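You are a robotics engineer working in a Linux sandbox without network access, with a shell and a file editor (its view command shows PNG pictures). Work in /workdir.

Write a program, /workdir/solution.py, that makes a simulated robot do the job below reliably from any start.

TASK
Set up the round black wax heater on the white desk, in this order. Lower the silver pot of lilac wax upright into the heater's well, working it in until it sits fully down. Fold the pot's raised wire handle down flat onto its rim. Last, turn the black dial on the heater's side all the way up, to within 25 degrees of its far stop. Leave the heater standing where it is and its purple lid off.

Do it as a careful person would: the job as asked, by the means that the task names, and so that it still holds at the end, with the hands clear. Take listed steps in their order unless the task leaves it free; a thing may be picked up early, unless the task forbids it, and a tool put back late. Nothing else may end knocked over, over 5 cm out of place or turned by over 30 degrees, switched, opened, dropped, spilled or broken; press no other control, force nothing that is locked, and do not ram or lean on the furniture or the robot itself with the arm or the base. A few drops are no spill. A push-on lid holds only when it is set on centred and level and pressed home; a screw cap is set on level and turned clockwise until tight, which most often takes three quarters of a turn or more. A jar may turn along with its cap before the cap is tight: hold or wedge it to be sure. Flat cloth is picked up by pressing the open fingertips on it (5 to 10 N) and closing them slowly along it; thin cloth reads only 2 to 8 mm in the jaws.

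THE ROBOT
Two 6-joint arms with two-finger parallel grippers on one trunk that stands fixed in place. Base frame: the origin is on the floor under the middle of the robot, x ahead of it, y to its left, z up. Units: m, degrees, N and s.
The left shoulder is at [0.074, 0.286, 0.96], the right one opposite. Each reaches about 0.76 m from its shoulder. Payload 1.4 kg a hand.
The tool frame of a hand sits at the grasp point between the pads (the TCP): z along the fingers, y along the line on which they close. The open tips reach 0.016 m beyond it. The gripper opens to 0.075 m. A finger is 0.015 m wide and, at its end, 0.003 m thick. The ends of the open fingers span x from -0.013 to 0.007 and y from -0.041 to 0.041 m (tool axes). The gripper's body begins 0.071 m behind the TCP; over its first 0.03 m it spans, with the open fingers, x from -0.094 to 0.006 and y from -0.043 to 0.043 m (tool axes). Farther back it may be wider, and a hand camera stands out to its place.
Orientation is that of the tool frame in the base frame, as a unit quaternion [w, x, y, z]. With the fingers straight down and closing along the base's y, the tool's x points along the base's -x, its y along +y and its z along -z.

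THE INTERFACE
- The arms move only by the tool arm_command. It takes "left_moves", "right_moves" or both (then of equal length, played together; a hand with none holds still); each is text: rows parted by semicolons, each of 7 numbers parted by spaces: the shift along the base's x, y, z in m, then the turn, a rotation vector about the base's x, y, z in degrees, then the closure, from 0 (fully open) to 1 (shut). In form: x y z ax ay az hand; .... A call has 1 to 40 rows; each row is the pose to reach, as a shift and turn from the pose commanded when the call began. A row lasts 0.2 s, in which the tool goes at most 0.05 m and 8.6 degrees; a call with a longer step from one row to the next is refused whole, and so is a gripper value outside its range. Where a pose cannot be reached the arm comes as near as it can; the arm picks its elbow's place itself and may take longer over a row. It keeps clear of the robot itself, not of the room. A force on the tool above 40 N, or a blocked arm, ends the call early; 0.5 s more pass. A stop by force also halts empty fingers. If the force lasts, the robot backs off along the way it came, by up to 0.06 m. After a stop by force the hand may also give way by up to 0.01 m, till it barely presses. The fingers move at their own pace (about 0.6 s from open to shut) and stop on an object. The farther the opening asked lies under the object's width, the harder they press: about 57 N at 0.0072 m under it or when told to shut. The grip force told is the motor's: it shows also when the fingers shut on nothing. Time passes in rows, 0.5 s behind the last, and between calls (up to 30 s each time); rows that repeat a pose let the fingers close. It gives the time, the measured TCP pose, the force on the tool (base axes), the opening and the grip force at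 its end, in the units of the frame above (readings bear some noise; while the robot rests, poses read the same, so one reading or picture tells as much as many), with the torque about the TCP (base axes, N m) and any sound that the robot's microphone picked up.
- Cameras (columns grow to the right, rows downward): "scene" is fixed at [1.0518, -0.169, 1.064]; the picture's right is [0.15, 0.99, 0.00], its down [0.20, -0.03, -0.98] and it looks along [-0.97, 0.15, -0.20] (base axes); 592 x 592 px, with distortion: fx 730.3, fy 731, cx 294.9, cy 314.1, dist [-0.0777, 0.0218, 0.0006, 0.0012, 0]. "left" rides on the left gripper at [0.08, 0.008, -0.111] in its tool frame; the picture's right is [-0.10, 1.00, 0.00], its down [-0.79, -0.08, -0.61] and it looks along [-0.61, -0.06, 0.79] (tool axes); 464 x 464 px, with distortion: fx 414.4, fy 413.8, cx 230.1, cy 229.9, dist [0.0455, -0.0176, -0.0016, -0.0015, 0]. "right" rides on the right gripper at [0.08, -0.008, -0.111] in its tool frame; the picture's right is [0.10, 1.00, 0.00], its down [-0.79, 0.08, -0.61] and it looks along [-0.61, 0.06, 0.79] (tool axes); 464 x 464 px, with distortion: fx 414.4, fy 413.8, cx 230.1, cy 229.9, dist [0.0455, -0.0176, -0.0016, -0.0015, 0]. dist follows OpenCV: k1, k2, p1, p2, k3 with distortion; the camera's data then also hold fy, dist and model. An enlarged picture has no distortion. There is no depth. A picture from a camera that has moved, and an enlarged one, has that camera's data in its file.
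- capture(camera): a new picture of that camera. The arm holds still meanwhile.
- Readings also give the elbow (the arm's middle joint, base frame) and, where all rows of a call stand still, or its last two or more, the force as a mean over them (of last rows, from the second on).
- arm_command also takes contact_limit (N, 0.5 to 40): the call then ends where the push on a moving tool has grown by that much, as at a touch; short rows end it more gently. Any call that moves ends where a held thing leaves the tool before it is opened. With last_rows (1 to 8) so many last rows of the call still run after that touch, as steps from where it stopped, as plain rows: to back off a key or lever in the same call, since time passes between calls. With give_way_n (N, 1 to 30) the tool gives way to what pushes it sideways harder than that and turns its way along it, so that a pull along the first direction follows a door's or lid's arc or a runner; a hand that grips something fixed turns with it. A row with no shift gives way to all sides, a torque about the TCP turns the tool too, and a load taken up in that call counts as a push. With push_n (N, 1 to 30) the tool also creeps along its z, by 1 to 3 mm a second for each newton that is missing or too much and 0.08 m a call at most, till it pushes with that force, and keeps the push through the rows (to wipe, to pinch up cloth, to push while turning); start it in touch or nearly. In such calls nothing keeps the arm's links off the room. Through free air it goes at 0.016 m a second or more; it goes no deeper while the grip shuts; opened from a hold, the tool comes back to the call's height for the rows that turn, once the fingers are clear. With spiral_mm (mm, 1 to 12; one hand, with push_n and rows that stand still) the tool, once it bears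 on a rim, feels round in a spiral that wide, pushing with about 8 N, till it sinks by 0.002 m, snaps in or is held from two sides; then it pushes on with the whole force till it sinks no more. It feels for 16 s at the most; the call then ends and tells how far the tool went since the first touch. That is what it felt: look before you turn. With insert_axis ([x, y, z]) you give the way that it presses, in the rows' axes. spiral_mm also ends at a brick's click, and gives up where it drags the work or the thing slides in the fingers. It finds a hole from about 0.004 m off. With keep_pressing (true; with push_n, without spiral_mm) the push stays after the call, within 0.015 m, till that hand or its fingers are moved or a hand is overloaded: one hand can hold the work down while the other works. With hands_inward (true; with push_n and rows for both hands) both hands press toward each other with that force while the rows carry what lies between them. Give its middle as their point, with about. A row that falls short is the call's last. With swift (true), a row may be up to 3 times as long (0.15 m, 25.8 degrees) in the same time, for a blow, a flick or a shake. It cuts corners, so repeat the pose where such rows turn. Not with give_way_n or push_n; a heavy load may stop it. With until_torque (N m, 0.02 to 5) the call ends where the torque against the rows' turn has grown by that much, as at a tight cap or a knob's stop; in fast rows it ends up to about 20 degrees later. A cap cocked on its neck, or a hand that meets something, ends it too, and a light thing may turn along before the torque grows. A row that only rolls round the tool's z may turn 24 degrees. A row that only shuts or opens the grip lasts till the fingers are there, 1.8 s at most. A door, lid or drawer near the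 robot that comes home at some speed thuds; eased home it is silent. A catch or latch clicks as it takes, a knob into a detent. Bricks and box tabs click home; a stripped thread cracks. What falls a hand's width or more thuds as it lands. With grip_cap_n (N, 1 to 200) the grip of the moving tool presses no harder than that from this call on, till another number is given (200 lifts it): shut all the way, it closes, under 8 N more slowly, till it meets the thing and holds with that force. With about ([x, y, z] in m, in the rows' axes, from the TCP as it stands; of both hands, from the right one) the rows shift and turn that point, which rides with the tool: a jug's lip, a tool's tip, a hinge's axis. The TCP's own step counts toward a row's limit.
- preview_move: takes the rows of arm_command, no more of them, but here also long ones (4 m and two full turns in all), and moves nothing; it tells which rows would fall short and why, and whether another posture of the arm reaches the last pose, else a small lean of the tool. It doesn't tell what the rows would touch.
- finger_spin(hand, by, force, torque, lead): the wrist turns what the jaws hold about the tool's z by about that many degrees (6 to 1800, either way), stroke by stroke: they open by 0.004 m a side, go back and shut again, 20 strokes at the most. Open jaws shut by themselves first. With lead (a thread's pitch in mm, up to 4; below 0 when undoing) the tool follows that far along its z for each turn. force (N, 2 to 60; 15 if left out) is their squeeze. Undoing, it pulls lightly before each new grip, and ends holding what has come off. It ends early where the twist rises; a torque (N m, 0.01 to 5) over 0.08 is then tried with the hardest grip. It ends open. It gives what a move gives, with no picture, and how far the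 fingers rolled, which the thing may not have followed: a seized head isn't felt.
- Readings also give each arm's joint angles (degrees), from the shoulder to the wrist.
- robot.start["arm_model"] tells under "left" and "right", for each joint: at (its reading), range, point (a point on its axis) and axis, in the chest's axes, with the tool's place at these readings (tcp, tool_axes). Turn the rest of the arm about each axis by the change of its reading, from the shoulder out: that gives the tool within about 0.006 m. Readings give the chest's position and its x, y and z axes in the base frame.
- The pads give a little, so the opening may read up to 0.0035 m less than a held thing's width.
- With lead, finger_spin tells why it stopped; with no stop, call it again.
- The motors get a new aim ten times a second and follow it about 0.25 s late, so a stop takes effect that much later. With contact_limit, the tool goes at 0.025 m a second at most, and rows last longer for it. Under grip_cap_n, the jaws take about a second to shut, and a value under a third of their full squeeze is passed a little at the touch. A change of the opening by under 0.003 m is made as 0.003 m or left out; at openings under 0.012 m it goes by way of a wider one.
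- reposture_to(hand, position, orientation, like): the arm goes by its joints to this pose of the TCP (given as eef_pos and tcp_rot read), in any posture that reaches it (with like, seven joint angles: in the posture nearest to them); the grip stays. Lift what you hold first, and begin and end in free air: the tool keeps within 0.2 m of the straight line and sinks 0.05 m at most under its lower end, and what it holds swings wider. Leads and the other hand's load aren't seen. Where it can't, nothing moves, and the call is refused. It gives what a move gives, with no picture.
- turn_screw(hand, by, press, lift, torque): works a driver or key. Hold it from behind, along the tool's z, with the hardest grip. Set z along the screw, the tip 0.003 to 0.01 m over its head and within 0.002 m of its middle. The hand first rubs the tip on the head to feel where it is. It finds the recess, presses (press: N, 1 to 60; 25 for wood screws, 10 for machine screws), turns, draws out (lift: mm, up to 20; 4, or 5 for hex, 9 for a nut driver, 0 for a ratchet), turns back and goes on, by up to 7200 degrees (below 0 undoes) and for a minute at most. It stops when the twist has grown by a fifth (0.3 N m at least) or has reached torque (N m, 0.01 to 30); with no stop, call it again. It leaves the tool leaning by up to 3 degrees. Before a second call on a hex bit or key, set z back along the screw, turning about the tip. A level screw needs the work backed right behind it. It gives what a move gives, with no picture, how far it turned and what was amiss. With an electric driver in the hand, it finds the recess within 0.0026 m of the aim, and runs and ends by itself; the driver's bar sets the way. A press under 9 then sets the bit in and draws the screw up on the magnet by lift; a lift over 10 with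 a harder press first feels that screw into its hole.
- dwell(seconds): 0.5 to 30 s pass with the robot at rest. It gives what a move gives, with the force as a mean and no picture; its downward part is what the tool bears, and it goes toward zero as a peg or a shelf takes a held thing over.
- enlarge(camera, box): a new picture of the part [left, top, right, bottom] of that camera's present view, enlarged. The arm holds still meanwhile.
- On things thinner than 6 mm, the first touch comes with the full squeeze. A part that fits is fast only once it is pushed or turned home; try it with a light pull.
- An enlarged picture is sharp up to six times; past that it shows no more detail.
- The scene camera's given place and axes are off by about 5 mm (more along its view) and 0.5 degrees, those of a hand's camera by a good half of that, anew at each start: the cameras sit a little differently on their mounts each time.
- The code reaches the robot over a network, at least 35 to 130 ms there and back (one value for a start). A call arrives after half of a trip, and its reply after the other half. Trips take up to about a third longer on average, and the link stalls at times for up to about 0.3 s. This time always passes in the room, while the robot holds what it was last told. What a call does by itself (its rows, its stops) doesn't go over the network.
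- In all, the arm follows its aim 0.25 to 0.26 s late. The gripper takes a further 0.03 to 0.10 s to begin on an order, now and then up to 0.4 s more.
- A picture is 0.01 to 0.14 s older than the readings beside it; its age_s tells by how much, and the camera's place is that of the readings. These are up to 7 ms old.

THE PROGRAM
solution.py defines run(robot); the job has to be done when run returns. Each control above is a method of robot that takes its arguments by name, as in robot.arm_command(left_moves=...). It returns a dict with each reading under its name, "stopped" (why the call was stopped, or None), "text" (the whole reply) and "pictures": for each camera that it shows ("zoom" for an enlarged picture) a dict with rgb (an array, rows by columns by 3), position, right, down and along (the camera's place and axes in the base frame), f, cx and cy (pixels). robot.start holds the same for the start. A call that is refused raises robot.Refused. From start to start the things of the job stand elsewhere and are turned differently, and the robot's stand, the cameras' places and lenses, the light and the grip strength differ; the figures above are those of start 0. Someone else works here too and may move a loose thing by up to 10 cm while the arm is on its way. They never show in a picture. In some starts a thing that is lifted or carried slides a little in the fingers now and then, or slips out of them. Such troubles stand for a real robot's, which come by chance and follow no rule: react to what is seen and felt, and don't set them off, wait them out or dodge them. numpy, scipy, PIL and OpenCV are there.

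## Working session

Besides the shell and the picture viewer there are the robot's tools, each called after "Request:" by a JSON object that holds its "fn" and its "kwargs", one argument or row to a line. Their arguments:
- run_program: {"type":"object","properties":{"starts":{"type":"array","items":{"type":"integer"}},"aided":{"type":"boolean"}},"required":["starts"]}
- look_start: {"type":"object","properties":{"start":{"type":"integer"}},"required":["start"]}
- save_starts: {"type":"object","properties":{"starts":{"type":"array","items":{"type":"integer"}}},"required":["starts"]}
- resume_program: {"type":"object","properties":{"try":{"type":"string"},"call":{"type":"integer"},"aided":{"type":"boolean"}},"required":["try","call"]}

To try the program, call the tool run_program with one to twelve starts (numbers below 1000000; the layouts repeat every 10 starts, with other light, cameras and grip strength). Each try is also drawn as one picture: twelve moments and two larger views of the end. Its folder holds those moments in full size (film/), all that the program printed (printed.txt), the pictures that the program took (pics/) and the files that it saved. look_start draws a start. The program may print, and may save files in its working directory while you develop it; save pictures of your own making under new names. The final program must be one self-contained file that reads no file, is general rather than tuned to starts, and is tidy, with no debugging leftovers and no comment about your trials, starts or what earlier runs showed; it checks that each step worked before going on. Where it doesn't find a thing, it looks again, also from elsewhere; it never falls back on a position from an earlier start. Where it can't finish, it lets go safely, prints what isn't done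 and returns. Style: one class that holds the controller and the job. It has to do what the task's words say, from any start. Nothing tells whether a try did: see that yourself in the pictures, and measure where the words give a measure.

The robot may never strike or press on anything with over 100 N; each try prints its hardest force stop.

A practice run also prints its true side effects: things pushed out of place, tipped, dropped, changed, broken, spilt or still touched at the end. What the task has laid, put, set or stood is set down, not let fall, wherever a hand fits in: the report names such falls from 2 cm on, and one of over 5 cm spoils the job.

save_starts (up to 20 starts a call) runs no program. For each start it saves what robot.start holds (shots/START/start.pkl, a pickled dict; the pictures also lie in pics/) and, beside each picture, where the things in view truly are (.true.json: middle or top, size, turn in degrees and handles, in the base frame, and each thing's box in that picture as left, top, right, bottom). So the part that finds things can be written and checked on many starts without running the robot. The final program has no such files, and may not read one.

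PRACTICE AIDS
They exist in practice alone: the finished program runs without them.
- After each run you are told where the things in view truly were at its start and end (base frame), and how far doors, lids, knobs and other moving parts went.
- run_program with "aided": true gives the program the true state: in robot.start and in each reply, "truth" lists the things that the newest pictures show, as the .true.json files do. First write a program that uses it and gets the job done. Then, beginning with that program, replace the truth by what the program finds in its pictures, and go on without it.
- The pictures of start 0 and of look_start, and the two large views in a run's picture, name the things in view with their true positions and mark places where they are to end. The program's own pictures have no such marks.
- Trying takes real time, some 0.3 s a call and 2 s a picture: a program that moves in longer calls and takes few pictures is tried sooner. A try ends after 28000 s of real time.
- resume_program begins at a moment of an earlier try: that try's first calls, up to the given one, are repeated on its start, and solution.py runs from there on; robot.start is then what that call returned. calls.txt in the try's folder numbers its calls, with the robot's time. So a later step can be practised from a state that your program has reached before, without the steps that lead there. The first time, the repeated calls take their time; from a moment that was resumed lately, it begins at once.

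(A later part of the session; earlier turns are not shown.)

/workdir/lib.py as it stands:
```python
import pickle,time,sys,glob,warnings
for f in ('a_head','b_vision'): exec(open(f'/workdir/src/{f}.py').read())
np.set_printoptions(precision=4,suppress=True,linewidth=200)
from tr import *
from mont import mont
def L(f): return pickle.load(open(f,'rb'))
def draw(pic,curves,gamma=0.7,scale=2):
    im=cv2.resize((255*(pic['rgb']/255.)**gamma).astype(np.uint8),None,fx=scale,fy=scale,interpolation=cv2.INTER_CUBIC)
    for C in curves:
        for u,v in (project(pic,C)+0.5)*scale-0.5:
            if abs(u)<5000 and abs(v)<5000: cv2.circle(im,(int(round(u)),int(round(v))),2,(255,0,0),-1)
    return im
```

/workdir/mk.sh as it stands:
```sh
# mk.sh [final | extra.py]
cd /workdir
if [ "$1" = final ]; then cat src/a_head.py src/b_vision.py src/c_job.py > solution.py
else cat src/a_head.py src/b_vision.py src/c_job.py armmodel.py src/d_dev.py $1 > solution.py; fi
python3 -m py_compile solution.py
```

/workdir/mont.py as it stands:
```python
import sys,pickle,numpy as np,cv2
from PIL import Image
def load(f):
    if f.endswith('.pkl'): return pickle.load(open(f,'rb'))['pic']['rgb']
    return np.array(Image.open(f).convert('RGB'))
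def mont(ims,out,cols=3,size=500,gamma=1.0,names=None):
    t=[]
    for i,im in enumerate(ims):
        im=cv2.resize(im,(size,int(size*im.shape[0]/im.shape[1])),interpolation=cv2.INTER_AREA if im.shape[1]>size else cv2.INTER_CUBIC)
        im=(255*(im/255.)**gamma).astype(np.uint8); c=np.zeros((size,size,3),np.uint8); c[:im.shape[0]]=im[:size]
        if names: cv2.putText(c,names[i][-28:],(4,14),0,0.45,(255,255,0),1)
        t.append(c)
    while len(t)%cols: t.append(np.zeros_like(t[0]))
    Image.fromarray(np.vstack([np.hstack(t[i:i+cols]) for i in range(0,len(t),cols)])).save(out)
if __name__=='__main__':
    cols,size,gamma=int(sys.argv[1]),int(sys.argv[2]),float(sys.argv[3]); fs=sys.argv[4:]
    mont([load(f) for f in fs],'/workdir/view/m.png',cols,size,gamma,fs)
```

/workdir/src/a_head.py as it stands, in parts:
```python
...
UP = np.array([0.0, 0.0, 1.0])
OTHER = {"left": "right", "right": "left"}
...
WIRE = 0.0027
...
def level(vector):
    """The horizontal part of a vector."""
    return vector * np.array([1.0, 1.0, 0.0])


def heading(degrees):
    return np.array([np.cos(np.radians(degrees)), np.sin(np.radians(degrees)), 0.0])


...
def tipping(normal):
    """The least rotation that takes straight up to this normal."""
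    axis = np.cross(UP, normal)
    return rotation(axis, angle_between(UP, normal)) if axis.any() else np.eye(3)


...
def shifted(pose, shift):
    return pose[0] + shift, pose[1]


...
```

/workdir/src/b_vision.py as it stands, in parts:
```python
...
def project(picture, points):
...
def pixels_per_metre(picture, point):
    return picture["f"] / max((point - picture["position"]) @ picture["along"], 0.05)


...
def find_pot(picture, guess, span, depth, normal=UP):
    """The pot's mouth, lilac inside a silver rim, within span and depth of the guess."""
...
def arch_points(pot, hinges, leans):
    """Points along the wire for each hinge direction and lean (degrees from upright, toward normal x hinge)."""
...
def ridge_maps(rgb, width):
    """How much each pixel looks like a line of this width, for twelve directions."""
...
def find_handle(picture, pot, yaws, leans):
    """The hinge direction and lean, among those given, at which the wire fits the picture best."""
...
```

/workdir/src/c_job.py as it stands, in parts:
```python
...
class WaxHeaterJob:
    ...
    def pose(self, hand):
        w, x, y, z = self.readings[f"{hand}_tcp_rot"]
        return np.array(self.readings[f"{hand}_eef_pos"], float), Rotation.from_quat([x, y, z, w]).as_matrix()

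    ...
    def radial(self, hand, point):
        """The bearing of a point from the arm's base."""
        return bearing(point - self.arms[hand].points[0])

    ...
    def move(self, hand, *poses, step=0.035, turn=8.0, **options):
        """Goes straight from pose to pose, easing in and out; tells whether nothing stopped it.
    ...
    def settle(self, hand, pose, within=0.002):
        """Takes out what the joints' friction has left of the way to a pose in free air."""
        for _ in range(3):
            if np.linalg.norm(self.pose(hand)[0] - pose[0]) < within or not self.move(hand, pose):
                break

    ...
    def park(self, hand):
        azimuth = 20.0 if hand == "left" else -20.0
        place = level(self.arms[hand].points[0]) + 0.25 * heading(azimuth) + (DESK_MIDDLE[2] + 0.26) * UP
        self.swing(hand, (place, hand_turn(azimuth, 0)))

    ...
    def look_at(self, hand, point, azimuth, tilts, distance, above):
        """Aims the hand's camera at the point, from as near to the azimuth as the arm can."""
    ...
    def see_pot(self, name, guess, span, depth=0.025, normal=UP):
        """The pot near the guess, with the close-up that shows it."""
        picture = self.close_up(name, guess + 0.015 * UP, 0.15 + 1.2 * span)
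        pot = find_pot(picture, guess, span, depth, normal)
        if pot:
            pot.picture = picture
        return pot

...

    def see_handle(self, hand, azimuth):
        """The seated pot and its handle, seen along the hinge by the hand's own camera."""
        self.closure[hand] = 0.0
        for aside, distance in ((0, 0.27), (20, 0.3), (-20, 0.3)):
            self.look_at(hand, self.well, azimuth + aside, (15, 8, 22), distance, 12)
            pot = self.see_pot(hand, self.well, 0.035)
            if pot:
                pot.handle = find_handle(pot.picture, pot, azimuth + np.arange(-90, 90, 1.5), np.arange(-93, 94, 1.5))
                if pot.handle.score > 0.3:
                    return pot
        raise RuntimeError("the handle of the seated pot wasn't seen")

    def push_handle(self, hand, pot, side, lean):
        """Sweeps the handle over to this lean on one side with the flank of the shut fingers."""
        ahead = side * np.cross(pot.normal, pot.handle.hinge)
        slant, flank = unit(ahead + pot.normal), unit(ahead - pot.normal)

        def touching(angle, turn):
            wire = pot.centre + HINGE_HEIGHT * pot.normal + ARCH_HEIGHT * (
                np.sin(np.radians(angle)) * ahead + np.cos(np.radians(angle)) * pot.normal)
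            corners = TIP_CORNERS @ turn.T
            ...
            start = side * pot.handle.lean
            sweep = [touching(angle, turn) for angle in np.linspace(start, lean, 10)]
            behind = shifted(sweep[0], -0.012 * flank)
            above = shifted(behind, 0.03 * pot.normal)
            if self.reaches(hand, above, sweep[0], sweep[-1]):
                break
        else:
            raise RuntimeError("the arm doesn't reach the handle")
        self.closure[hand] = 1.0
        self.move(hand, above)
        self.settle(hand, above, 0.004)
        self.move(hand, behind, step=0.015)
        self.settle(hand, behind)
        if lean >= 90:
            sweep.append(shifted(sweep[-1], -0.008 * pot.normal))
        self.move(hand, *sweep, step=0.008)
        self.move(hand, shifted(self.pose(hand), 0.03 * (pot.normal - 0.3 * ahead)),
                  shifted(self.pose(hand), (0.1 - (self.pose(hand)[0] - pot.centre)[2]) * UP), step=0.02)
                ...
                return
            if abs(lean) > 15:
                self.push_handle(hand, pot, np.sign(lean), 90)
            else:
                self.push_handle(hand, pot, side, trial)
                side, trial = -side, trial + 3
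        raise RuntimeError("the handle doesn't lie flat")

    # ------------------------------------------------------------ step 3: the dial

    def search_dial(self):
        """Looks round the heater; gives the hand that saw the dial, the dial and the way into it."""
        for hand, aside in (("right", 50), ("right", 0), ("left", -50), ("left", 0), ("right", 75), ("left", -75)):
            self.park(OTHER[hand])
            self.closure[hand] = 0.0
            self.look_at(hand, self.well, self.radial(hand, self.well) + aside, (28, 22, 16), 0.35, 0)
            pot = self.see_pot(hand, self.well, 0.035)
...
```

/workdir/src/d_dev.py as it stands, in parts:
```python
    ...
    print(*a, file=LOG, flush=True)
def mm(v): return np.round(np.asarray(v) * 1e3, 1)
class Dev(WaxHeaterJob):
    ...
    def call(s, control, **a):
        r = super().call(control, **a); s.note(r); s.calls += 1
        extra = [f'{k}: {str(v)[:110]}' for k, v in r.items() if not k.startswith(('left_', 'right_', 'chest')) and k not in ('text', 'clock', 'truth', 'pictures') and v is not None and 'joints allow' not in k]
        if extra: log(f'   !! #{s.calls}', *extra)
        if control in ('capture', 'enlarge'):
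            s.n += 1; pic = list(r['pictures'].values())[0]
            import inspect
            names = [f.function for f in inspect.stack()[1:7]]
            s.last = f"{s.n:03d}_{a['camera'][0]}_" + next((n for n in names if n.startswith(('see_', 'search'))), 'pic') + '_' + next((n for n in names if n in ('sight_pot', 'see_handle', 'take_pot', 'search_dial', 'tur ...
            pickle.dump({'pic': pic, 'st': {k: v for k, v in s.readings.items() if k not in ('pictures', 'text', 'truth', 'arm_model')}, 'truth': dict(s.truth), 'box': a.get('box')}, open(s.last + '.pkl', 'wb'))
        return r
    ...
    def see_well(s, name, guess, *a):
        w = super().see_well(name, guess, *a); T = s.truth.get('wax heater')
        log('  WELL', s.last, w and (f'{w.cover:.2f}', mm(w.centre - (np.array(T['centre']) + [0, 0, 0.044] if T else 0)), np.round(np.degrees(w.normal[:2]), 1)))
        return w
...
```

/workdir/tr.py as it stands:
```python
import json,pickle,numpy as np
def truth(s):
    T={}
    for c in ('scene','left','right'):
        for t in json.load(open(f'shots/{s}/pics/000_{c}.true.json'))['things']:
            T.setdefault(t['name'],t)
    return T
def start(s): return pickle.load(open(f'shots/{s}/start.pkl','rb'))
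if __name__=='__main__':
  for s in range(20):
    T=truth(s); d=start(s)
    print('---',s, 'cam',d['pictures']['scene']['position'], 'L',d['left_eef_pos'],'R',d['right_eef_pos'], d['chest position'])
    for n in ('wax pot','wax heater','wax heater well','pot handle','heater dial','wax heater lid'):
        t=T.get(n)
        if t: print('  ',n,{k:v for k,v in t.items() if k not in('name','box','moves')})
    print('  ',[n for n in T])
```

```bash
cd /workdir && cut -c1-200 runs/007_start1/log.txt | head -90; grep -E "HANDLE|SIGHT|PLAN" runs/007_start8/log.txt | cut -c1-200; grep HANDLE runs/007_start1/log.txt
```

```text
   !! #1 taken: 
   !! #2 3.26 times; it has an f, cx and cy of its own: 
  WELL 002_s_see_well_examine ('1.00', array([ 3.2,  3.6, -5.9]), array([-0.4,  0. ]))
   !! #3 taken: 
   !! #4 2.02 times; it has an f, cx and cy of its own: 
  POT  004_s_see_pot_examine ('0.83', array([ 0.7,  2.1, -5.5]), array([-0.6,  0.6])) guess off [-1.   0.9 -1.1]
 PLAN right az 7 tilt 25 handle yaw 8 lean -0 score 0.70 T pot-well [ 141. -178.  -24.] tilt 0 yaw -171.0 h 90.0 heater [0.417 0.001] dial 0.0
#5 t6 l swing<look_at [0.353 0.167 1.   ] err [ 0.  -1.2 -1.6] [1. 1. 0.] F [3.6, -1.0, 1.9] w 0.075
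#6 t8 r swing<look_at [ 0.46  -0.193  0.913] err [ 0.1 -1.5  3.7] [ 1. -0. -0.] F [-1.2, -0.9, 1.3] w 0.075
   !! #7 1.01 times; it has an f, cx and cy of its own: 
  POT  005_r_see_pot_take_pot ('0.91', array([ 0.1, -0.6, -4.5]), array([1.5, 1.1])) guess off [-0.6 -2.7  1. ]
 PLAN right az 8 tilt 28 handle yaw 10 lean 0 score 0.61 T pot-well [ 141. -178.  -24.] tilt 0 yaw -171.0 h 90.0 heater [0.417 0.001] dial 0.0
#8 t11 r take_pot<seat_pot [ 0.556 -0.174  0.859] err [-3.   2.2 -0.9] [-0.  0. -0.] F [-4.8, -1.6, 0.1] w 0.075
#9 t12 r settle<take_pot [ 0.559 -0.176  0.86 ] err [0.8 0.8 0.5] [-0. -0.  0.] F [-5.6, -0.7, -0.3] w 0.075
#10 t14 r GRIP 1.0 w 0.0019 52.5 moved [ 0.5 -0.3 -0.4]
   !! #11 3.25 times; it has an f, cx and cy of its own: 
  WELL 006_s_see_well_take_pot ('0.55', array([ 9.9, -2.9, -1.5]), array([-0.6,  0.1]))
   !! #12 2.16 times; it has an f, cx and cy of its own: 
  WELL 007_l_see_well_take_pot ('0.97', array([ 1.9, -3.5,  3. ]), array([-0.4,  0.8]))
#13 t15 r take_pot<seat_pot [ 0.553 -0.178  0.875] err [ -7.3  -2.4 -20. ] [-1.  3. -0.] F [-3.1, -0.2, -4.5] w 0.0019
#14 t16 r settle<take_pot [ 0.555 -0.178  0.882] err [ -4.5  -1.7 -12.2] [-0.  2. -0.] F [1.0, 0.8, -4.8] w 0.0019
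#15 t17 r settle<take_pot [ 0.561 -0.175  0.896] err [1.1 0.7 1.9] [ 0. -0.  0.] F [-0.7, 0.3, -4.6] w 0.0019
#16 t19 r take_pot<seat_pot [ 0.556 -0.165  0.991] err [ 7.1 -3.  10.3] [ 1. -1. -1.] F [-6.3, -2.3, -5.3] w 0.0019
#17 t20 r settle<take_pot [ 0.547 -0.16   0.975] err [-1.1  1.2 -6.5] [-0.  1.  0.] F [7.3, 2.1, -0.9] w 0.0019
#18 t24 r take_pot<seat_pot [0.422 0.003 0.985] err [ 2.  -1.2  3.4] [ 1. -0.  0.] F [1.6, -0.1, -2.8] w 0.0019
   !! #19 3.07 times; it has an f, cx and cy of its own: 
  POT  008_s_see_pot_sight_pot ('0.83', array([-4.4,  8.7, -8.7]), array([-0.3, -0.2])) guess off [-9.3 12.6 -2.2]
   !! #20 1.81 times; it has an f, cx and cy of its own: 
  POT  009_l_see_pot_sight_pot ('0.89', array([ 2.1, -5.7,  1. ]), array([-0.6,  0.8])) guess off [ 6.  -2.5  3. ]
 SIGHT mid [ 3.6  1.8 97.2] foot [ 3.5  1.9 34.2] tilt [ 0.1 -0.1] T pot-well [ 5.  1. 98.] tilt 0 yaw -138.0 h 93.2 heater [0.417 0.001] dial 0.0
#21 t27 r nudge<centre_pot [0.418 0.001 0.963] err [-0.5 -0.3  1.3] [-0.  0.  0.] F [4.1, 3.4, -1.1] w 0.0019
   !! #22 3.66 times; it has an f, cx and cy of its own: 
  POT  010_s_see_pot_sight_pot ('0.88', array([-4.5,  9.1, -8.9]), array([-0.1, -0.2])) guess off [-13.5  10.1  -5.4]
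   !! #23 2.21 times; it has an f, cx and cy of its own: 
  POT  011_l_see_pot_sight_pot ('0.90', array([ 2.2, -5.8,  1.1]), array([-0.3,  0.7])) guess off [ 1.8 -5.1  0.1]
 SIGHT mid [-0.7 -0.7 75.4] foot [-0.9 -0.6 12.4] tilt [ 0.3 -0.2] T pot-well [ 1. -2. 76.] tilt 0 yaw -138.0 h 93.2 heater [0.417 0.001] dial 0.0
#24 t28 r nudge<lower_pot [0.418 0.002 0.95 ] err [-0.9 -0.2  1.2] [ 0. -0. -0.] F [4.9, 3.3, -1.7] w 0.0019
   !! #25 3.68 times; it has an f, cx and cy of its own: 
  POT  012_s_see_pot_sight_pot ('0.89', array([-4.3,  8.5, -9.9]), array([-0.2, -0.4])) guess off [-13.6  10.7  -5.8]
   !! #26 2.25 times; it has an f, cx and cy of its own: 
  POT  013_l_see_pot_sight_pot ('0.92', array([ 2.6, -6.6,  0.1]), array([-0.4,  0.6])) guess off [ 1.9 -4.8 -0.2]
 SIGHT mid [-0.3 -0.3 62.6] foot [-0.5 -0.1 -0.4] tilt [ 0.2 -0.4] T pot-well [ 1. -1. 64.] tilt 0 yaw -138.0 h 93.2 heater [0.417 0.001] dial 0.0
#27 t30 r nudge<lower_pot [0.418 0.002 0.939] err [-0.3  0.4  2.8] [ 0. -0.  0.] F [6.0, 4.4, -0.3] w 0.0019
   !! #28 3.69 times; it has an f, cx and cy of its own: 
  POT  014_s_see_pot_sight_pot ('0.89', array([-4.7,  8.9, -9.2]), array([-0.4, -0.6])) guess off [-12.9  11.2  -4.3]
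   !! #29 2.31 times; it has an f, cx and cy of its own: 
  POT  015_l_see_pot_sight_pot ('0.85', array([ 2. , -6.3,  0.7]), array([-0.5,  0.3])) guess off [ 2.2 -4.1  1.1]
 SIGHT mid [-0.3  0.8 51.3] foot [ -0.4   1.2 -11.7] tilt [ 0.1 -0.7] T pot-well [ 2. -1. 52.] tilt 1 yaw -138.0 h 93.2 heater [0.417 0.001] dial 0.0
#30 t32 r nudge<lower_pot [0.417 0.    0.924] err [-1.3 -0.6 -0.5] [0. 0. 0.] F [2.0, 2.0, -1.7] w 0.0019
   !! #31 3.74 times; it has an f, cx and cy of its own: 
  POT  016_s_see_pot_sight_pot ('0.93', array([-4.6,  8.9, -9.8]), array([-0.4, -0.7])) guess off [-14.6  10.6  -7.6]
   !! #32 2.36 times; it has an f, cx and cy of its own: 
  POT  017_l_see_pot_sight_pot ('0.84', array([ 2.6, -6.9,  0.4]), array([-0.6,  0.2])) guess off [ 0.9 -5.2 -1.9]
 SIGHT mid [-2.1 -0.1 36.9] foot [ -2.2   0.3 -26.1] tilt [ 0.1 -0.7] T pot-well [ 0. -2. 38.] tilt 1 yaw -138.0 h 93.2 heater [0.417 0.001] dial 0.0
#33 t34 r lower_pot<insert_pot [0.419 0.001 0.887] err [-0.7  0.3 14.5] [ 1. -1. -0.] F [0.1, -0.4, 2.0] w 0.0019
   !! #34 3.42 times; it has an f, cx and cy of its own: 
  POT  018_s_see_pot_sight_pot ('0.96', array([-4.4,  8.3, -9.7]), array([-1.3, -0.9])) guess off [-12.3  11.2  -7.2]
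   !! #35 2.26 times; it has an f, cx and cy of its own: 
  POT  019_l_see_pot_sight_pot ('0.81', array([ 2.3, -7.6,  0.3]), array([-1.3, -0.1])) guess off [ 2.5 -4.2 -1.7]
 SIGHT mid [-0.6  2.2  0. ] foot [ -0.2   2.7 -63. ] tilt [-0.7 -1. ] T pot-well [2. 0. 1.] tilt 1 yaw -138.0 h 92.5 heater [0.417 0.001] dial 0.0
#36 t37 r GRIP 0.0 w 0.075 0.0 moved [-0.4 -0.1  0. ]
#37 t39 r release<insert_pot [ 0.408 -0.009  0.952] err [ 8.4  6.  -7.5] [ 1. -1.  0.] F [0.3, 0.3, -1.9] w 0.075
   !! #38 3.67 times; it has an f, cx and cy of its own: 
  POT  020_s_see_pot_sight_pot ('1.00', array([-3. ,  8.8, -9.7]), array([-0.3, -0. ])) guess off [-9.8 10.2 -8.3]
   !! #39 2.41 times; it has an f, cx and cy of its own: 
  POT  021_l_see_pot_sight_pot ('0.90', array([ 3.4, -6.7,  0.2]), array([-0.4,  0.8])) guess off [ 4.6 -4.9 -2.8]
 SIGHT mid [ 0.5  2.  -0.9] foot [  0.4   2.  -63.9] tilt [ 0.2 -0.1] T pot-well [2. 0. 0.] tilt 0 yaw -138.0 h 92.5 heater [0.417 0.001] dial 0.0
#40 t43 l swing<park [0.298 0.386 1.001] err [3.7 0.2 0.9] [ 1. -1. -1.] F [2.4, 0.1, 1.1] w 0.075
#41 t45 r swing<look_at [ 0.369 -0.044  0.948] err [-0.6  0.1  9.8] [ 1. -1.  1.] F [-3.9, -2.5, -1.4] w 0.075
   !! #42 1.53 times; it has an f, cx and cy of its own: 
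  POT  022_r_see_pot_see_handle ('0.91', array([ 3.2, -1.2, -2.1]), array([0.3, 0.2])) guess off [ 2.  -4.8  6.7]
 HANDLE yaw 44 lean 2.5 score 0.63 T pot-well [2. 0. 0.] tilt 0 yaw -138.0 h 92.5 heater [0.417 0.001] dial 0.0
#43 t47 r push_handle<fold_handle [ 0.426 -0.016  0.936] err [ 0.6 -2.7  1.9] [ 1.  0. -1.] F [-3.3, -5.8, -1.1] w 0.0
#44 t49 r push_handle<fold_handle [ 0.428 -0.011  0.909] err [2.2 2.6 4. ] [ 1. -0. -0.] F [1.0, 0.8, 2.2] w 0.0
#45 t50 r settle<push_handle [ 0.425 -0.014  0.902] err [-0.2 -0.2 -2.2] [-0.  0. -0.] F [0.8, -0.4, 0.8] w 0.0
#46 t51 r settle<push_handle [ 0.425 -0.013  0.903] err [-0.4  0.2 -1.9] [-0.  0.  0.] F [1.4, 1.0, 1.4] w 0.0
#47 t53 r push_handle<fold_handle [0.409 0.001 0.895] err [ 4.7 -7.8  3.1] [-1. -1.  0.] F [-2.0, -6.3, -0.3] w 0.0
#48 t54 r push_handle<fold_handle [0.404 0.005 0.921] err [-4.4  4.4 -7.2] [0. 1. 0.] F [-2.2, -3.9, -1.5] w 0.0
#49 t56 r swing<look_at [ 0.367 -0.038  0.936] err [-2.4  5.6 -3. ] [ 0.  1. -0.] F [3.1, 4.2, 1.2] w 0.075
   !! #50 1.48 times; it has an f, cx and cy of its own: 
  POT  023_r_see_pot_see_handle ('0.96', array([ 3. , -0.8, -1.8]), array([0.4, 0. ])) guess off [ 1.9 -4.4  7.1]
 HANDLE yaw 42 lean 9.5 score 0.60 T pot-well [2. 0. 0.] tilt 0 yaw -138.0 h 100.0 heater [0.417 0.001] dial 0.0
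#51 t58 r push_handle<fold_handle [0.4   0.012 0.941] err [-0.8 -1.9  6.8] [ 0. -1. -0.] F [-6.2, -2.9, -1.8] w 0.0
#52 t59 r settle<push_handle [0.401 0.015 0.934] err [ 0.1  0.3 -0.3] [-0.  0.  0.] F [-5.0, -2.3, -1.6] w 0.0
#53 t61 r push_handle<fold_handle [0.402 0.014 0.906] err [ 1.7 -0.5  1.6] [ 0.  0. -0.] F [1.1, 1.6, 1.1] w 0.0
#54 t62 r settle<push_handle [0.401 0.013 0.903] err [ 0.4 -0.9 -1.8] [-0.  0. -0.] F [1.8, 2.6, 1.4] w 0.0
#55 t63 r settle<push_handle [0.401 0.014 0.903] err [ 0.  -0.4 -1.8] [-0.  0. -0.] F [-2.3, -1.6, -0.3] w 0.0
#56 t65 r push_handle<fold_handle [ 0.429 -0.018  0.894] err [-2.2  1.9  2.5] [-0. -1. -0.] F [-6.7, -1.9, -0.6] w 0.0
#57 t67 r push_handle<fold_handle [ 0.43  -0.018  0.925] err [ 0.4 -0.1 -3. ] [-0.  0.  0.] F [-5.8, -2.8, -1.0] w 0.0
#58 t69 r swing<look_at [ 0.372 -0.045  0.934] err [ 2.2 -1.1 -4.2] [-0.  1.  1.] F [4.7, 2.1, 2.2] w 0.075
 PLAN right az 66 tilt 54 handle yaw 96 lean 1 score 0.66 T pot-well [ 240. -154.  -24.] tilt 0 yaw 96.0 h 90.0 heater [0.417 0.001] dial 0.0
 PLAN right az 64 tilt 60 handle yaw 96 lean -2 score 0.72 T pot-well [ 240. -154.  -24.] tilt 0 yaw 96.0 h 90.0 heater [0.417 0.001] dial 0.0
 SIGHT mid [  5.6 -11.2  97.6] foot [  4.8 -11.5  34.6] tilt [1.4 0.4] T pot-well [ 4. -8. 95.] tilt 2 yaw 44.0 h 88.6 heater [0.417 0.001] dial 0.0
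 SIGHT mid [ 0.9  0.2 89.6] foot [ 0.4  0.1 26.6] tilt [0.9 0.3] T pot-well [ 0.  3. 88.] tilt 1 yaw 45.0 h 88.7 heater [0.417 0.001] dial 0.0
 SIGHT mid [-0.3 -1.  74. ] foot [-0.8 -1.2 11. ] tilt [0.8 0.4] T pot-well [-2.  3. 72.] tilt 1 yaw 45.0 h 88.7 heater [0.417 0.001] dial 0.0
 SIGHT mid [ 1.5  0.1 59.3] foot [ 1.1 -0.  -3.7] tilt [0.7 0.3] T pot-well [-1.  4. 57.] tilt 1 yaw 45.0 h 88.7 heater [0.417 0.001] dial 0.0
 SIGHT mid [ 1.1 -0.2 45.7] foot [  0.8  -0.4 -17.3] tilt [0.5 0.3] T pot-well [-1.  4. 44.] tilt 1 yaw 45.0 h 88.7 heater [0.417 0.001] dial 0.0
 SIGHT mid [3.1 0.3 1.5] foot [  2.8   0.  -61.5] tilt [0.6 0.4] T pot-well [1. 2. 0.] tilt 1 yaw 45.0 h 88.4 heater [0.417 0.003] dial 0.0
 SIGHT mid [ 1.7  0.5 -0.4] foot [  1.8   0.6 -63.4] tilt [-0.1 -0.1] T pot-well [0. 2. 0.] tilt 0 yaw 45.0 h 88.5 heater [0.417 0.003] dial 0.0
 HANDLE yaw 46 lean 1.5 score 0.75 T pot-well [0. 2. 0.] tilt 0 yaw 45.0 h 88.5 heater [0.417 0.003] dial 0.0
 HANDLE yaw 45 lean 14.0 score 0.70 T pot-well [0. 2. 0.] tilt 0 yaw 45.0 h 75.9 heater [0.417 0.003] dial 0.0
 HANDLE yaw 47 lean -9.5 score 0.55 T pot-well [0. 2. 0.] tilt 0 yaw 45.0 h 100.0 heater [0.417 0.003] dial 0.0
 HANDLE yaw 45 lean 26.0 score 0.70 T pot-well [0. 2. 0.] tilt 0 yaw 45.0 h 64.7 heater [0.417 0.003] dial 0.0
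 HANDLE yaw 31 lean 78.0 score 0.48 T pot-well [0. 2. 0.] tilt 0 yaw 45.0 h 6.9 heater [0.417 0.003] dial 0.0
 HANDLE yaw 28 lean 78.5 score 0.45 T pot-well [0. 2. 0.] tilt 0 yaw 45.0 h 6.9 heater [0.417 0.003] dial 0.0
 HANDLE yaw 31 lean 82.5 score 0.54 T pot-well [0. 2. 0.] tilt 0 yaw 45.0 h 1.5 heater [0.417 0.003] dial 0.0
 HANDLE yaw 30 lean 82.0 score 0.53 T pot-well [0. 2. 0.] tilt 0 yaw 45.0 h 1.5 heater [0.417 0.003] dial 0.0
 HANDLE yaw 30 lean 83.0 score 0.54 T pot-well [0. 2. 0.] tilt 0 yaw 45.0 h 1.5 heater [0.417 0.003] dial 0.0
 HANDLE yaw 30 lean 82.0 score 0.53 T pot-well [0. 2. 0.] tilt 0 yaw 45.0 h 1.5 heater [0.417 0.003] dial 0.0
 HANDLE yaw 44 lean 2.5 score 0.63 T pot-well [2. 0. 0.] tilt 0 yaw -138.0 h 92.5 heater [0.417 0.001] dial 0.0
 HANDLE yaw 42 lean 9.5 score 0.60 T pot-well [2. 0. 0.] tilt 0 yaw -138.0 h 100.0 heater [0.417 0.001] dial 0.0
 HANDLE yaw 44 lean -23.5 score 0.65 T pot-well [2. 0. 0.] tilt 0 yaw -138.0 h 67.1 heater [0.417 0.001] dial 0.0
 HANDLE yaw 95 lean -83.5 score 0.52 T pot-well [2. 0. 0.] tilt 0 yaw -138.0 h 2.0 heater [0.417 0.001] dial 0.0
 HANDLE yaw 71 lean -82.0 score 0.53 T pot-well [2. 0. 0.] tilt 0 yaw -138.0 h 2.0 heater [0.417 0.001] dial 0.0
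 HANDLE yaw 99 lean -84.5 score 0.54 T pot-well [2. 0. 0.] tilt 0 yaw -138.0 h 1.4 heater [0.417 0.001] dial 0.0
 HANDLE yaw 99 lean -84.5 score 0.54 T pot-well [3. 0. 0.] tilt 0 yaw -138.0 h 1.4 heater [0.417 0.001] dial 0.0
 HANDLE yaw 97 lean -84.5 score 0.54 T pot-well [3. 0. 0.] tilt 0 yaw -138.0 h 1.3 heater [0.417 0.001] dial 0.0
 HANDLE yaw 97 lean -84.0 score 0.54 T pot-well [3. 0. 0.] tilt 0 yaw -138.0 h 1.3 heater [0.417 0.001] dial 0.0
 HANDLE yaw 85 lean -84.0 score 0.54 T pot-well [3. 0. 0.] tilt 0 yaw -138.0 h 1.3 heater [0.417 0.001] dial 0.0
```

```bash
cd /workdir && ls runs/007_start1/*handle* runs/007_start8/*handle* | tr '\n' ' '; python3 mont.py 3 500 0.9 runs/007_start1/024* runs/007_start1/025* runs/007_start1/030* runs/007_start8/023* runs/007_start8/024* runs/007_start8/027*
```

```text
runs/007_start1/022_r_see_pot_see_handle.pkl runs/007_start1/023_r_see_pot_see_handle.pkl runs/007_start1/024_r_see_pot_see_handle.pkl runs/007_start1/025_r_see_pot_see_handle.pkl runs/007_start1/026_r_see_pot_see_handle.pkl runs/007_start1/027_r_see_pot_see_handle.pkl runs/007_start1/028_r_see_pot_see_handle.pkl runs/007_start1/029_r_see_pot_see_handle.pkl runs/007_start1/030_r_see_pot_see_handle.pkl runs/007_start1/031_r_see_pot_see_handle.pkl runs/007_start8/022_r_see_pot_see_handle.pkl runs/007_start8/023_r_see_pot_see_handle.pkl runs/007_start8/024_r_see_pot_see_handle.pkl runs/007_start8/025_r_see_pot_see_handle.pkl runs/007_start8/026_r_see_pot_see_handle.pkl runs/007_start8/027_r_see_pot_see_handle.pkl runs/007_start8/028_r_see_pot_see_handle.pkl runs/007_start8/029_r_see_pot_see_handle.pkl runs/007_start8/030_r_see_pot_see_handle.pkl runs/007_start8/031_r_see_pot_see_handle.pkl 
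```

View /workdir/view/m.png

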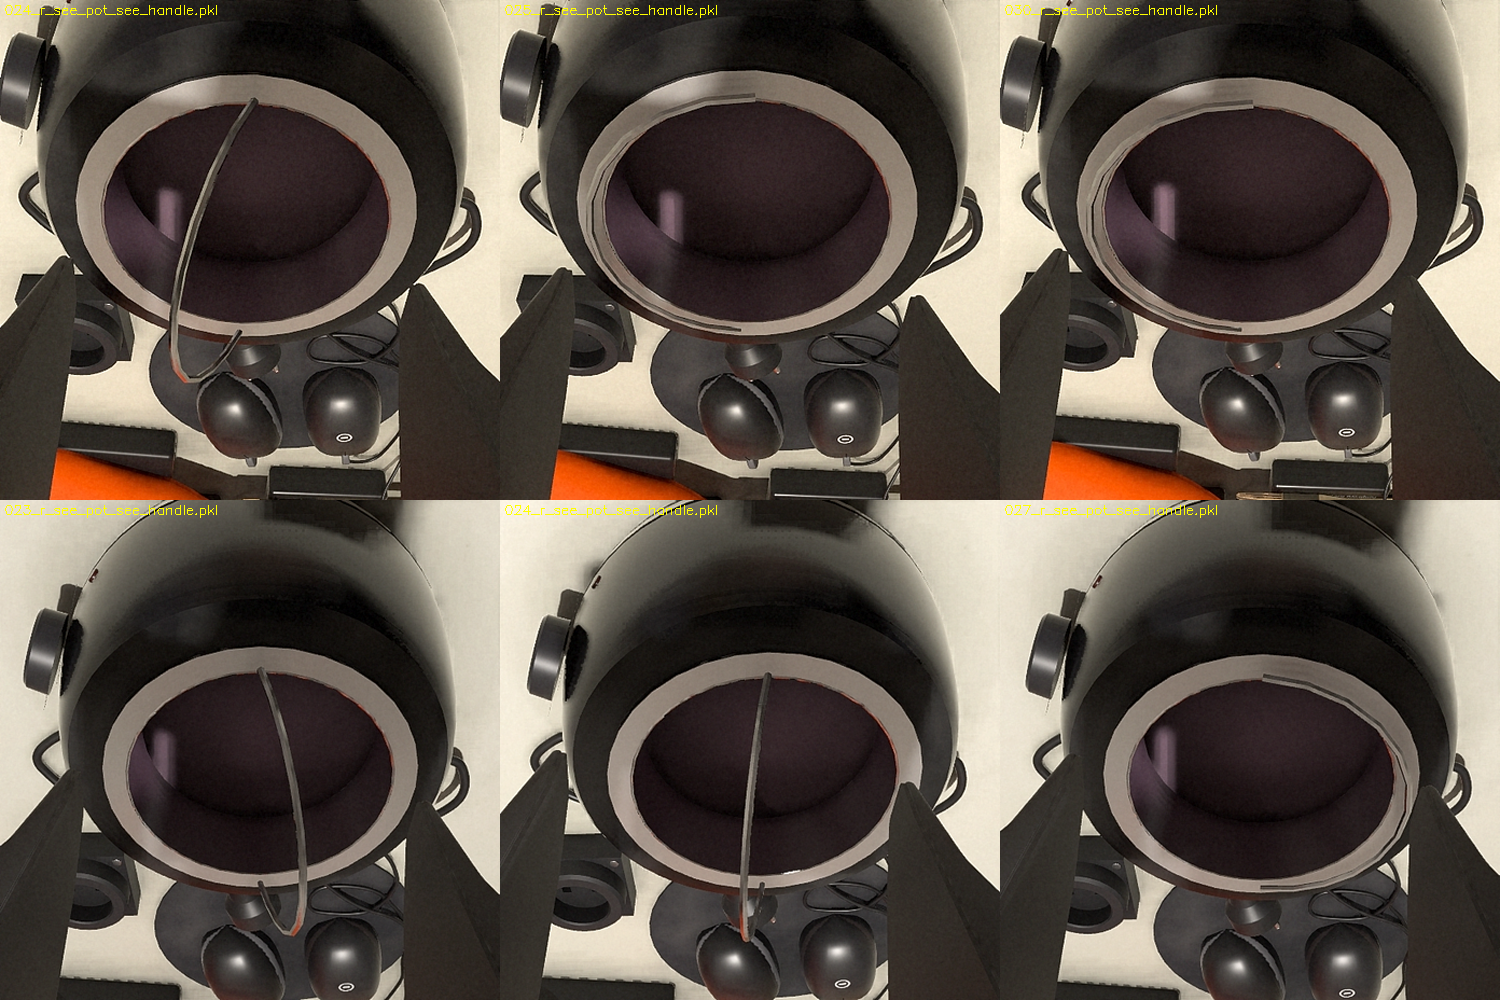

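```bash
cd /workdir && cat > t9.py <<'EOF'
from lib import *
def prof(pic,pot,yaws,leans,maps):
    Y,A=np.meshgrid(yaws,leans,indexing='ij')
    hinges=np.stack([np.cos(np.radians(Y)),np.sin(np.radians(Y)),0*Y],-1)@tipping(pot.normal).T
    pixels=project(pic,arch_points(pot,hinges,A)); t=np.gradient(pixels,axis=-2)
    k=np.round(np.degrees(np.arctan2(t[...,1],t[...,0]))/15).astype(int)%12; c=np.clip(np.round(pixels).astype(int),0,463)
    return maps[k,c[...,1],c[...,0]].mean(-1).max(0)
ims=[]
for f,yaw,side in (('runs/007_start1/025',44,-1),('runs/007_start1/030',44,-1),('runs/007_start8/026',45,1),('runs/007_start8/027',45,1),('runs/007_start8/028',45,1),('runs/007_start8/030',45,1)):
    d=L(glob.glob(f+'*')[0]); pic=d['pic']; c=np.array(d['truth']['wax pot']['centre'])+[0,0,0.033]
    pot=find_pot(pic,c,0.035,0.025); maps=ridge_maps(pic['rgb'],WIRE*pixels_per_metre(pic,pot.centre))
    leans=np.arange(70,96,2.)
    print(f,90-d['truth']['pot handle']['now'],np.round(prof(pic,pot,yaw+np.arange(-3,4.),side*leans,maps),2),'other',np.round(prof(pic,pot,yaw+np.arange(-3,4.),-side*leans,maps).max(),2))
    im=draw(pic,[arch_points(pot,tipping(pot.normal)@heading(yaw),np.array(side*(90-d['truth']['pot handle']['now'])))[::2]],scale=3,gamma=1)
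    ims.append(im[150:1150,(100 if side<0 else 350):(1100 if side<0 else 1350)])
print(leans)
mont(ims[:1]+ims[2:3]+ims[4:5],'view/m.png',3,600)
EOF
python3 t9.py
```

```text
runs/007_start1/025 88.0 [0.4  0.43 0.47 0.51 0.53 0.51 0.47 0.41 0.38 0.4  0.45 0.5  0.52] other 0.27
runs/007_start1/030 88.7 [0.41 0.45 0.48 0.52 0.54 0.54 0.5  0.46 0.43 0.43 0.46 0.5  0.53] other 0.27
runs/007_start8/026 83.1 [0.44 0.47 0.49 0.48 0.47 0.43 0.41 0.41 0.42 0.43 0.43 0.44 0.44] other 0.34
runs/007_start8/027 83.1 [0.42 0.44 0.46 0.46 0.44 0.42 0.39 0.39 0.4  0.41 0.42 0.42 0.42] other 0.35
runs/007_start8/028 88.5 [0.37 0.4  0.42 0.46 0.5  0.53 0.54 0.55 0.57 0.57 0.56 0.55 0.56] other 0.31
runs/007_start8/030 88.5 [0.38 0.4  0.43 0.47 0.51 0.53 0.54 0.55 0.56 0.56 0.56 0.55 0.56] other 0.32
[70. 72. 74. 76. 78. 80. 82. 84. 86. 88. 90. 92. 94.]
```

View /workdir/view/m.png

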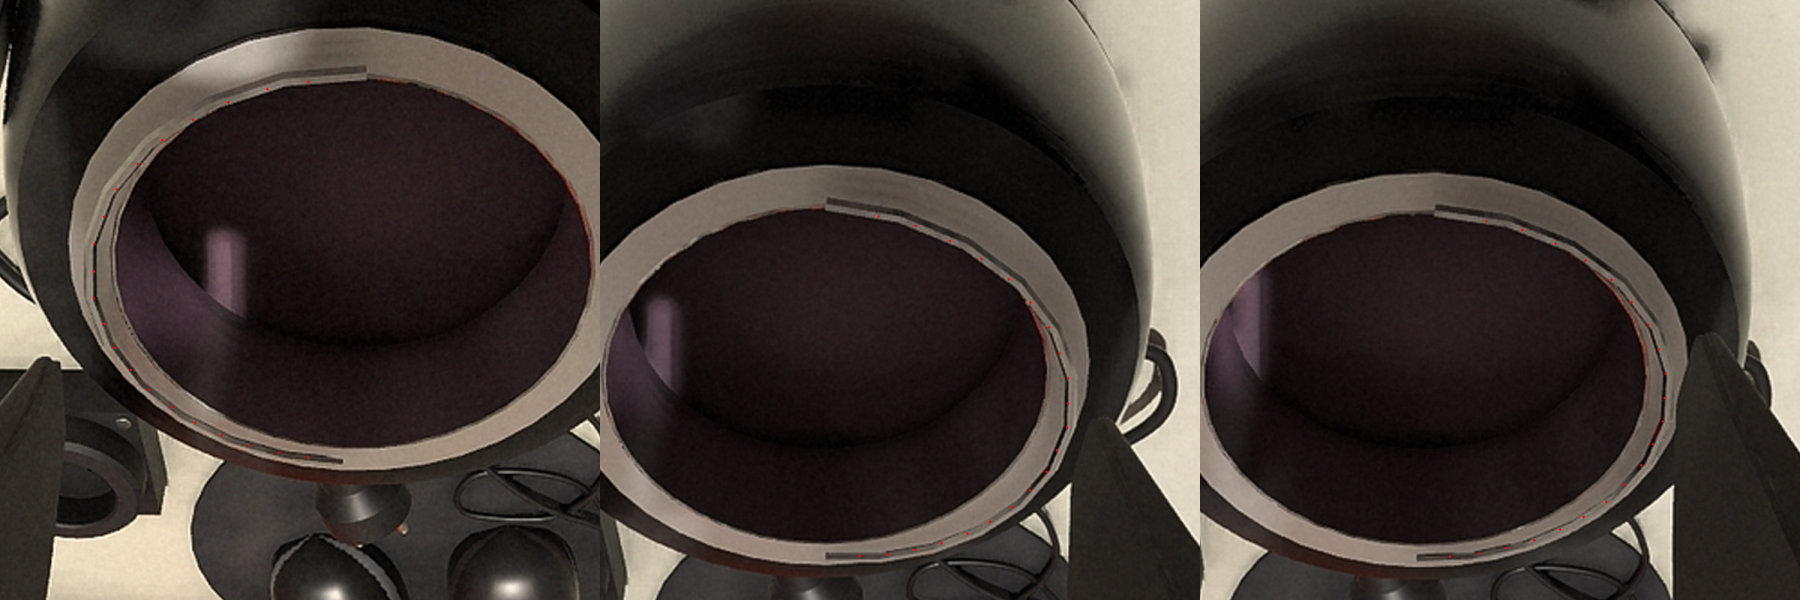

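```bash
cd /workdir && python3 - <<'EOF'
s=open('src/c_job.py').read()
a=s.index('    def see_handle'); b=s.index('    def push_handle')
s=s[:a]+'''    def see_handle(self, hand, yaws, leans):
        """The seated pot and its handle, seen from low down, where the wire stands clear of the rim."""
        self.closure[hand] = 0.0
        for aside, distance in ((0, 0.26), (20, 0.28), (-20, 0.28)):
            self.look_at(hand, self.well, self.radial(hand, self.well) + aside, (35, 28, 20), distance, 8)
            pot = self.see_pot(hand, self.well, 0.035)
            if pot:
                pot.handle = find_handle(pot.picture, pot, yaws, leans)
                if pot.handle.score > 0.3:
                    return pot
        raise RuntimeError("the handle of the seated pot wasn't seen")

'''+s[b:]
a=s.index('        self.closure[hand] = 1.0\n        self.move(hand, above)'); b=s.index('    # ------------------------------------------------------------ step 3')
s=s[:a]+'''        overhead = (pot.centre[2] + 0.105) * UP
        self.closure[hand] = 1.0
        self.move(hand, (level(self.pose(hand)[0]) + overhead, turn), (level(behind[0]) + overhead, turn))
        self.move(hand, above, behind, step=0.015)
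        self.settle(hand, behind)
        if lean >= 90:
            sweep.append(shifted(sweep[-1], -0.014 * pot.normal))
        self.move(hand, *sweep, step=0.008)
        here = self.pose(hand)
        self.move(hand, shifted(here, 0.025 * pot.normal - 0.01 * ahead), (level(here[0]) + overhead, turn), step=0.02)
        self.move(hand, shifted(self.pose(hand), -0.08 * heading(self.radial(hand, pot.centre))))

    def fold_handle(self):
        """Nothing shows which way the handle folds: the other way it stops after some ten degrees."""
        hand = self.worker
        self.park(OTHER[hand])
        yaws, leans = self.radial(hand, self.well) + np.arange(-90, 90, 1.5), np.arange(-70, 71, 1.5)
        side, trial, presses = 1, 26, 0
        for _ in range(10):
            pot = self.see_handle(hand, yaws, leans)
            handle = pot.handle
            if abs(handle.lean) < 60:
                yaws = handle.yaw + np.arange(-3, 3.1, 1.5)
            leans = np.arange(-90, 91, 1.5)
            if abs(handle.lean) > (86 if presses < 3 else 80):
                return
            if abs(handle.lean) > 13:
                self.push_handle(hand, pot, np.sign(handle.lean), 90)
                presses += 1
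            else:
                self.push_handle(hand, pot, side, trial)
                side, trial = -side, trial + 2
        raise RuntimeError("the handle doesn't lie flat")

'''+s[b:]
open('src/c_job.py','w').write(s)
s=open('src/d_dev.py').read()
s=s.replace("and 'joints allow' not in k]","and 'joints allow' not in k and k != 'taken' and 'of its own' not in k]")
s=s.replace("def mm(v): return np.round(np.asarray(v) * 1e3, 1)","def mm(v): return '[' + ' '.join('%.1f' % x for x in np.asarray(v) * 1e3) + ']'\ndef dg(n): return '(%.1f %.1f)' % tuple(np.degrees(n[:2]))")
s=s.replace("np.round(np.degrees(w.normal[:2]), 1)","dg(w.normal)")
open('src/d_dev.py','w').write(s)
EOF
sh mk.sh; sed -n 14,42p runs/007_start8/log.txt | grep -v '!!' | cut -c1-170
```

```text
#9 t16 r settle<take_pot [ 0.67  -0.153  0.874] err [ 0.1 -0.4 -0.4] [-0.  0.  0.] F [-7.7, -0.7, -0.3] w 0.075
#10 t17 r GRIP 1.0 w 0.0024 50.3 moved [ 0.8  0.8 -0.6]
  WELL 006_s_see_well_take_pot ('0.56', array([-29.5,  18.7, -14.7]), array([1.2, 0.8]))
  WELL 007_l_see_well_take_pot ('0.96', array([18.3,  7.3, -2.5]), array([-2.2, -1.7]))
#13 t19 r take_pot<seat_pot [ 0.665 -0.158  0.887] err [ -5.6  -4.8 -21.6] [-1.  3. -1.] F [-8.0, -1.5, -3.3] w 0.0024
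#14 t20 r settle<take_pot [ 0.67  -0.156  0.897] err [ -0.7  -2.9 -11.3] [-1.  1. -1.] F [-3.9, -0.5, -4.4] w 0.0024
#15 t21 r settle<take_pot [ 0.672 -0.152  0.901] err [ 1.6  0.3 -8. ] [-0.  0. -0.] F [7.4, -0.8, -3.2] w 0.0024
#16 t22 r settle<take_pot [ 0.67  -0.153  0.91 ] err [ 0.1 -0.2  1.7] [-0.  0.  0.] F [-1.5, -0.8, -4.5] w 0.0024
#17 t25 r take_pot<seat_pot [ 0.593 -0.103  1.001] err [0.2 4.2 0.7] [-4.  0.  2.] F [6.1, 1.8, -2.7] w 0.0024
#18 t29 r take_pot<seat_pot [ 0.412 -0.003  1.008] err [ 0.5 -3.   7.6] [-0. -0. -1.] F [3.5, 2.2, -2.4] w 0.0024
#19 t30 r settle<take_pot [ 0.411 -0.001  1.005] err [-0.8 -0.7  4.6] [ 0. -1. -0.] F [0.9, 1.5, -1.7] w 0.0024
  POT  008_s_see_pot_sight_pot ('0.94', array([-12.1,   4.4,  -3.1]), array([2.1, 0.8])) guess off [ 21.4 -22.2  14.6]
  POT  009_l_see_pot_sight_pot ('0.86', array([16.5,  2.1, -4.5]), array([-0. , -0.7])) guess off [  5.9 -10.4   0. ]
 SIGHT mid [  5.6 -11.2  97.6] foot [  4.8 -11.5  34.6] tilt [1.4 0.4] T pot-well [ 4. -8. 95.] tilt 2 yaw 44.0 h 88.6 heater [0.417 0.001] dial 0.0
#22 t32 r nudge<centre_pot [0.405 0.01  0.997] err [-1.  -0.6  4.8] [ 0. -0.  0.] F [0.8, -1.5, -0.4] w 0.0024
  POT  010_s_see_pot_sight_pot ('0.96', array([-13.3,   4.9,  -3.3]), array([1.6, 0.6])) guess off [ 14.6 -11.3  14.4]
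  POT  011_l_see_pot_sight_pot ('0.93', array([16. ,  2.2, -4.5]), array([-0.8, -0.8])) guess off [-0.5 -0.   1. ]
 SIGHT mid [ 0.9  0.2 89.6] foot [ 0.4  0.1 26.6] tilt [0.9 0.3] T pot-well [ 0.  3. 88.] tilt 1 yaw 45.0 h 88.7 heater [0.417 0.001] dial 0.0
#25 t34 r nudge<centre_pot [0.403 0.01  0.981] err [-1.3 -0.3 -0.1] [-0.  0. -0.] F [0.3, 0.0, -1.5] w 0.0024
  POT  012_s_see_pot_sight_pot ('0.97', array([-12.8,   4. ,  -3. ]), array([1.6, 0.7])) guess off [ 13.6 -12.    9.7]
  POT  013_l_see_pot_sight_pot ('0.89', array([16.8,  2.3, -4.2]), array([-0.7, -0.7])) guess off [-1.5 -0.1 -3.7]
```

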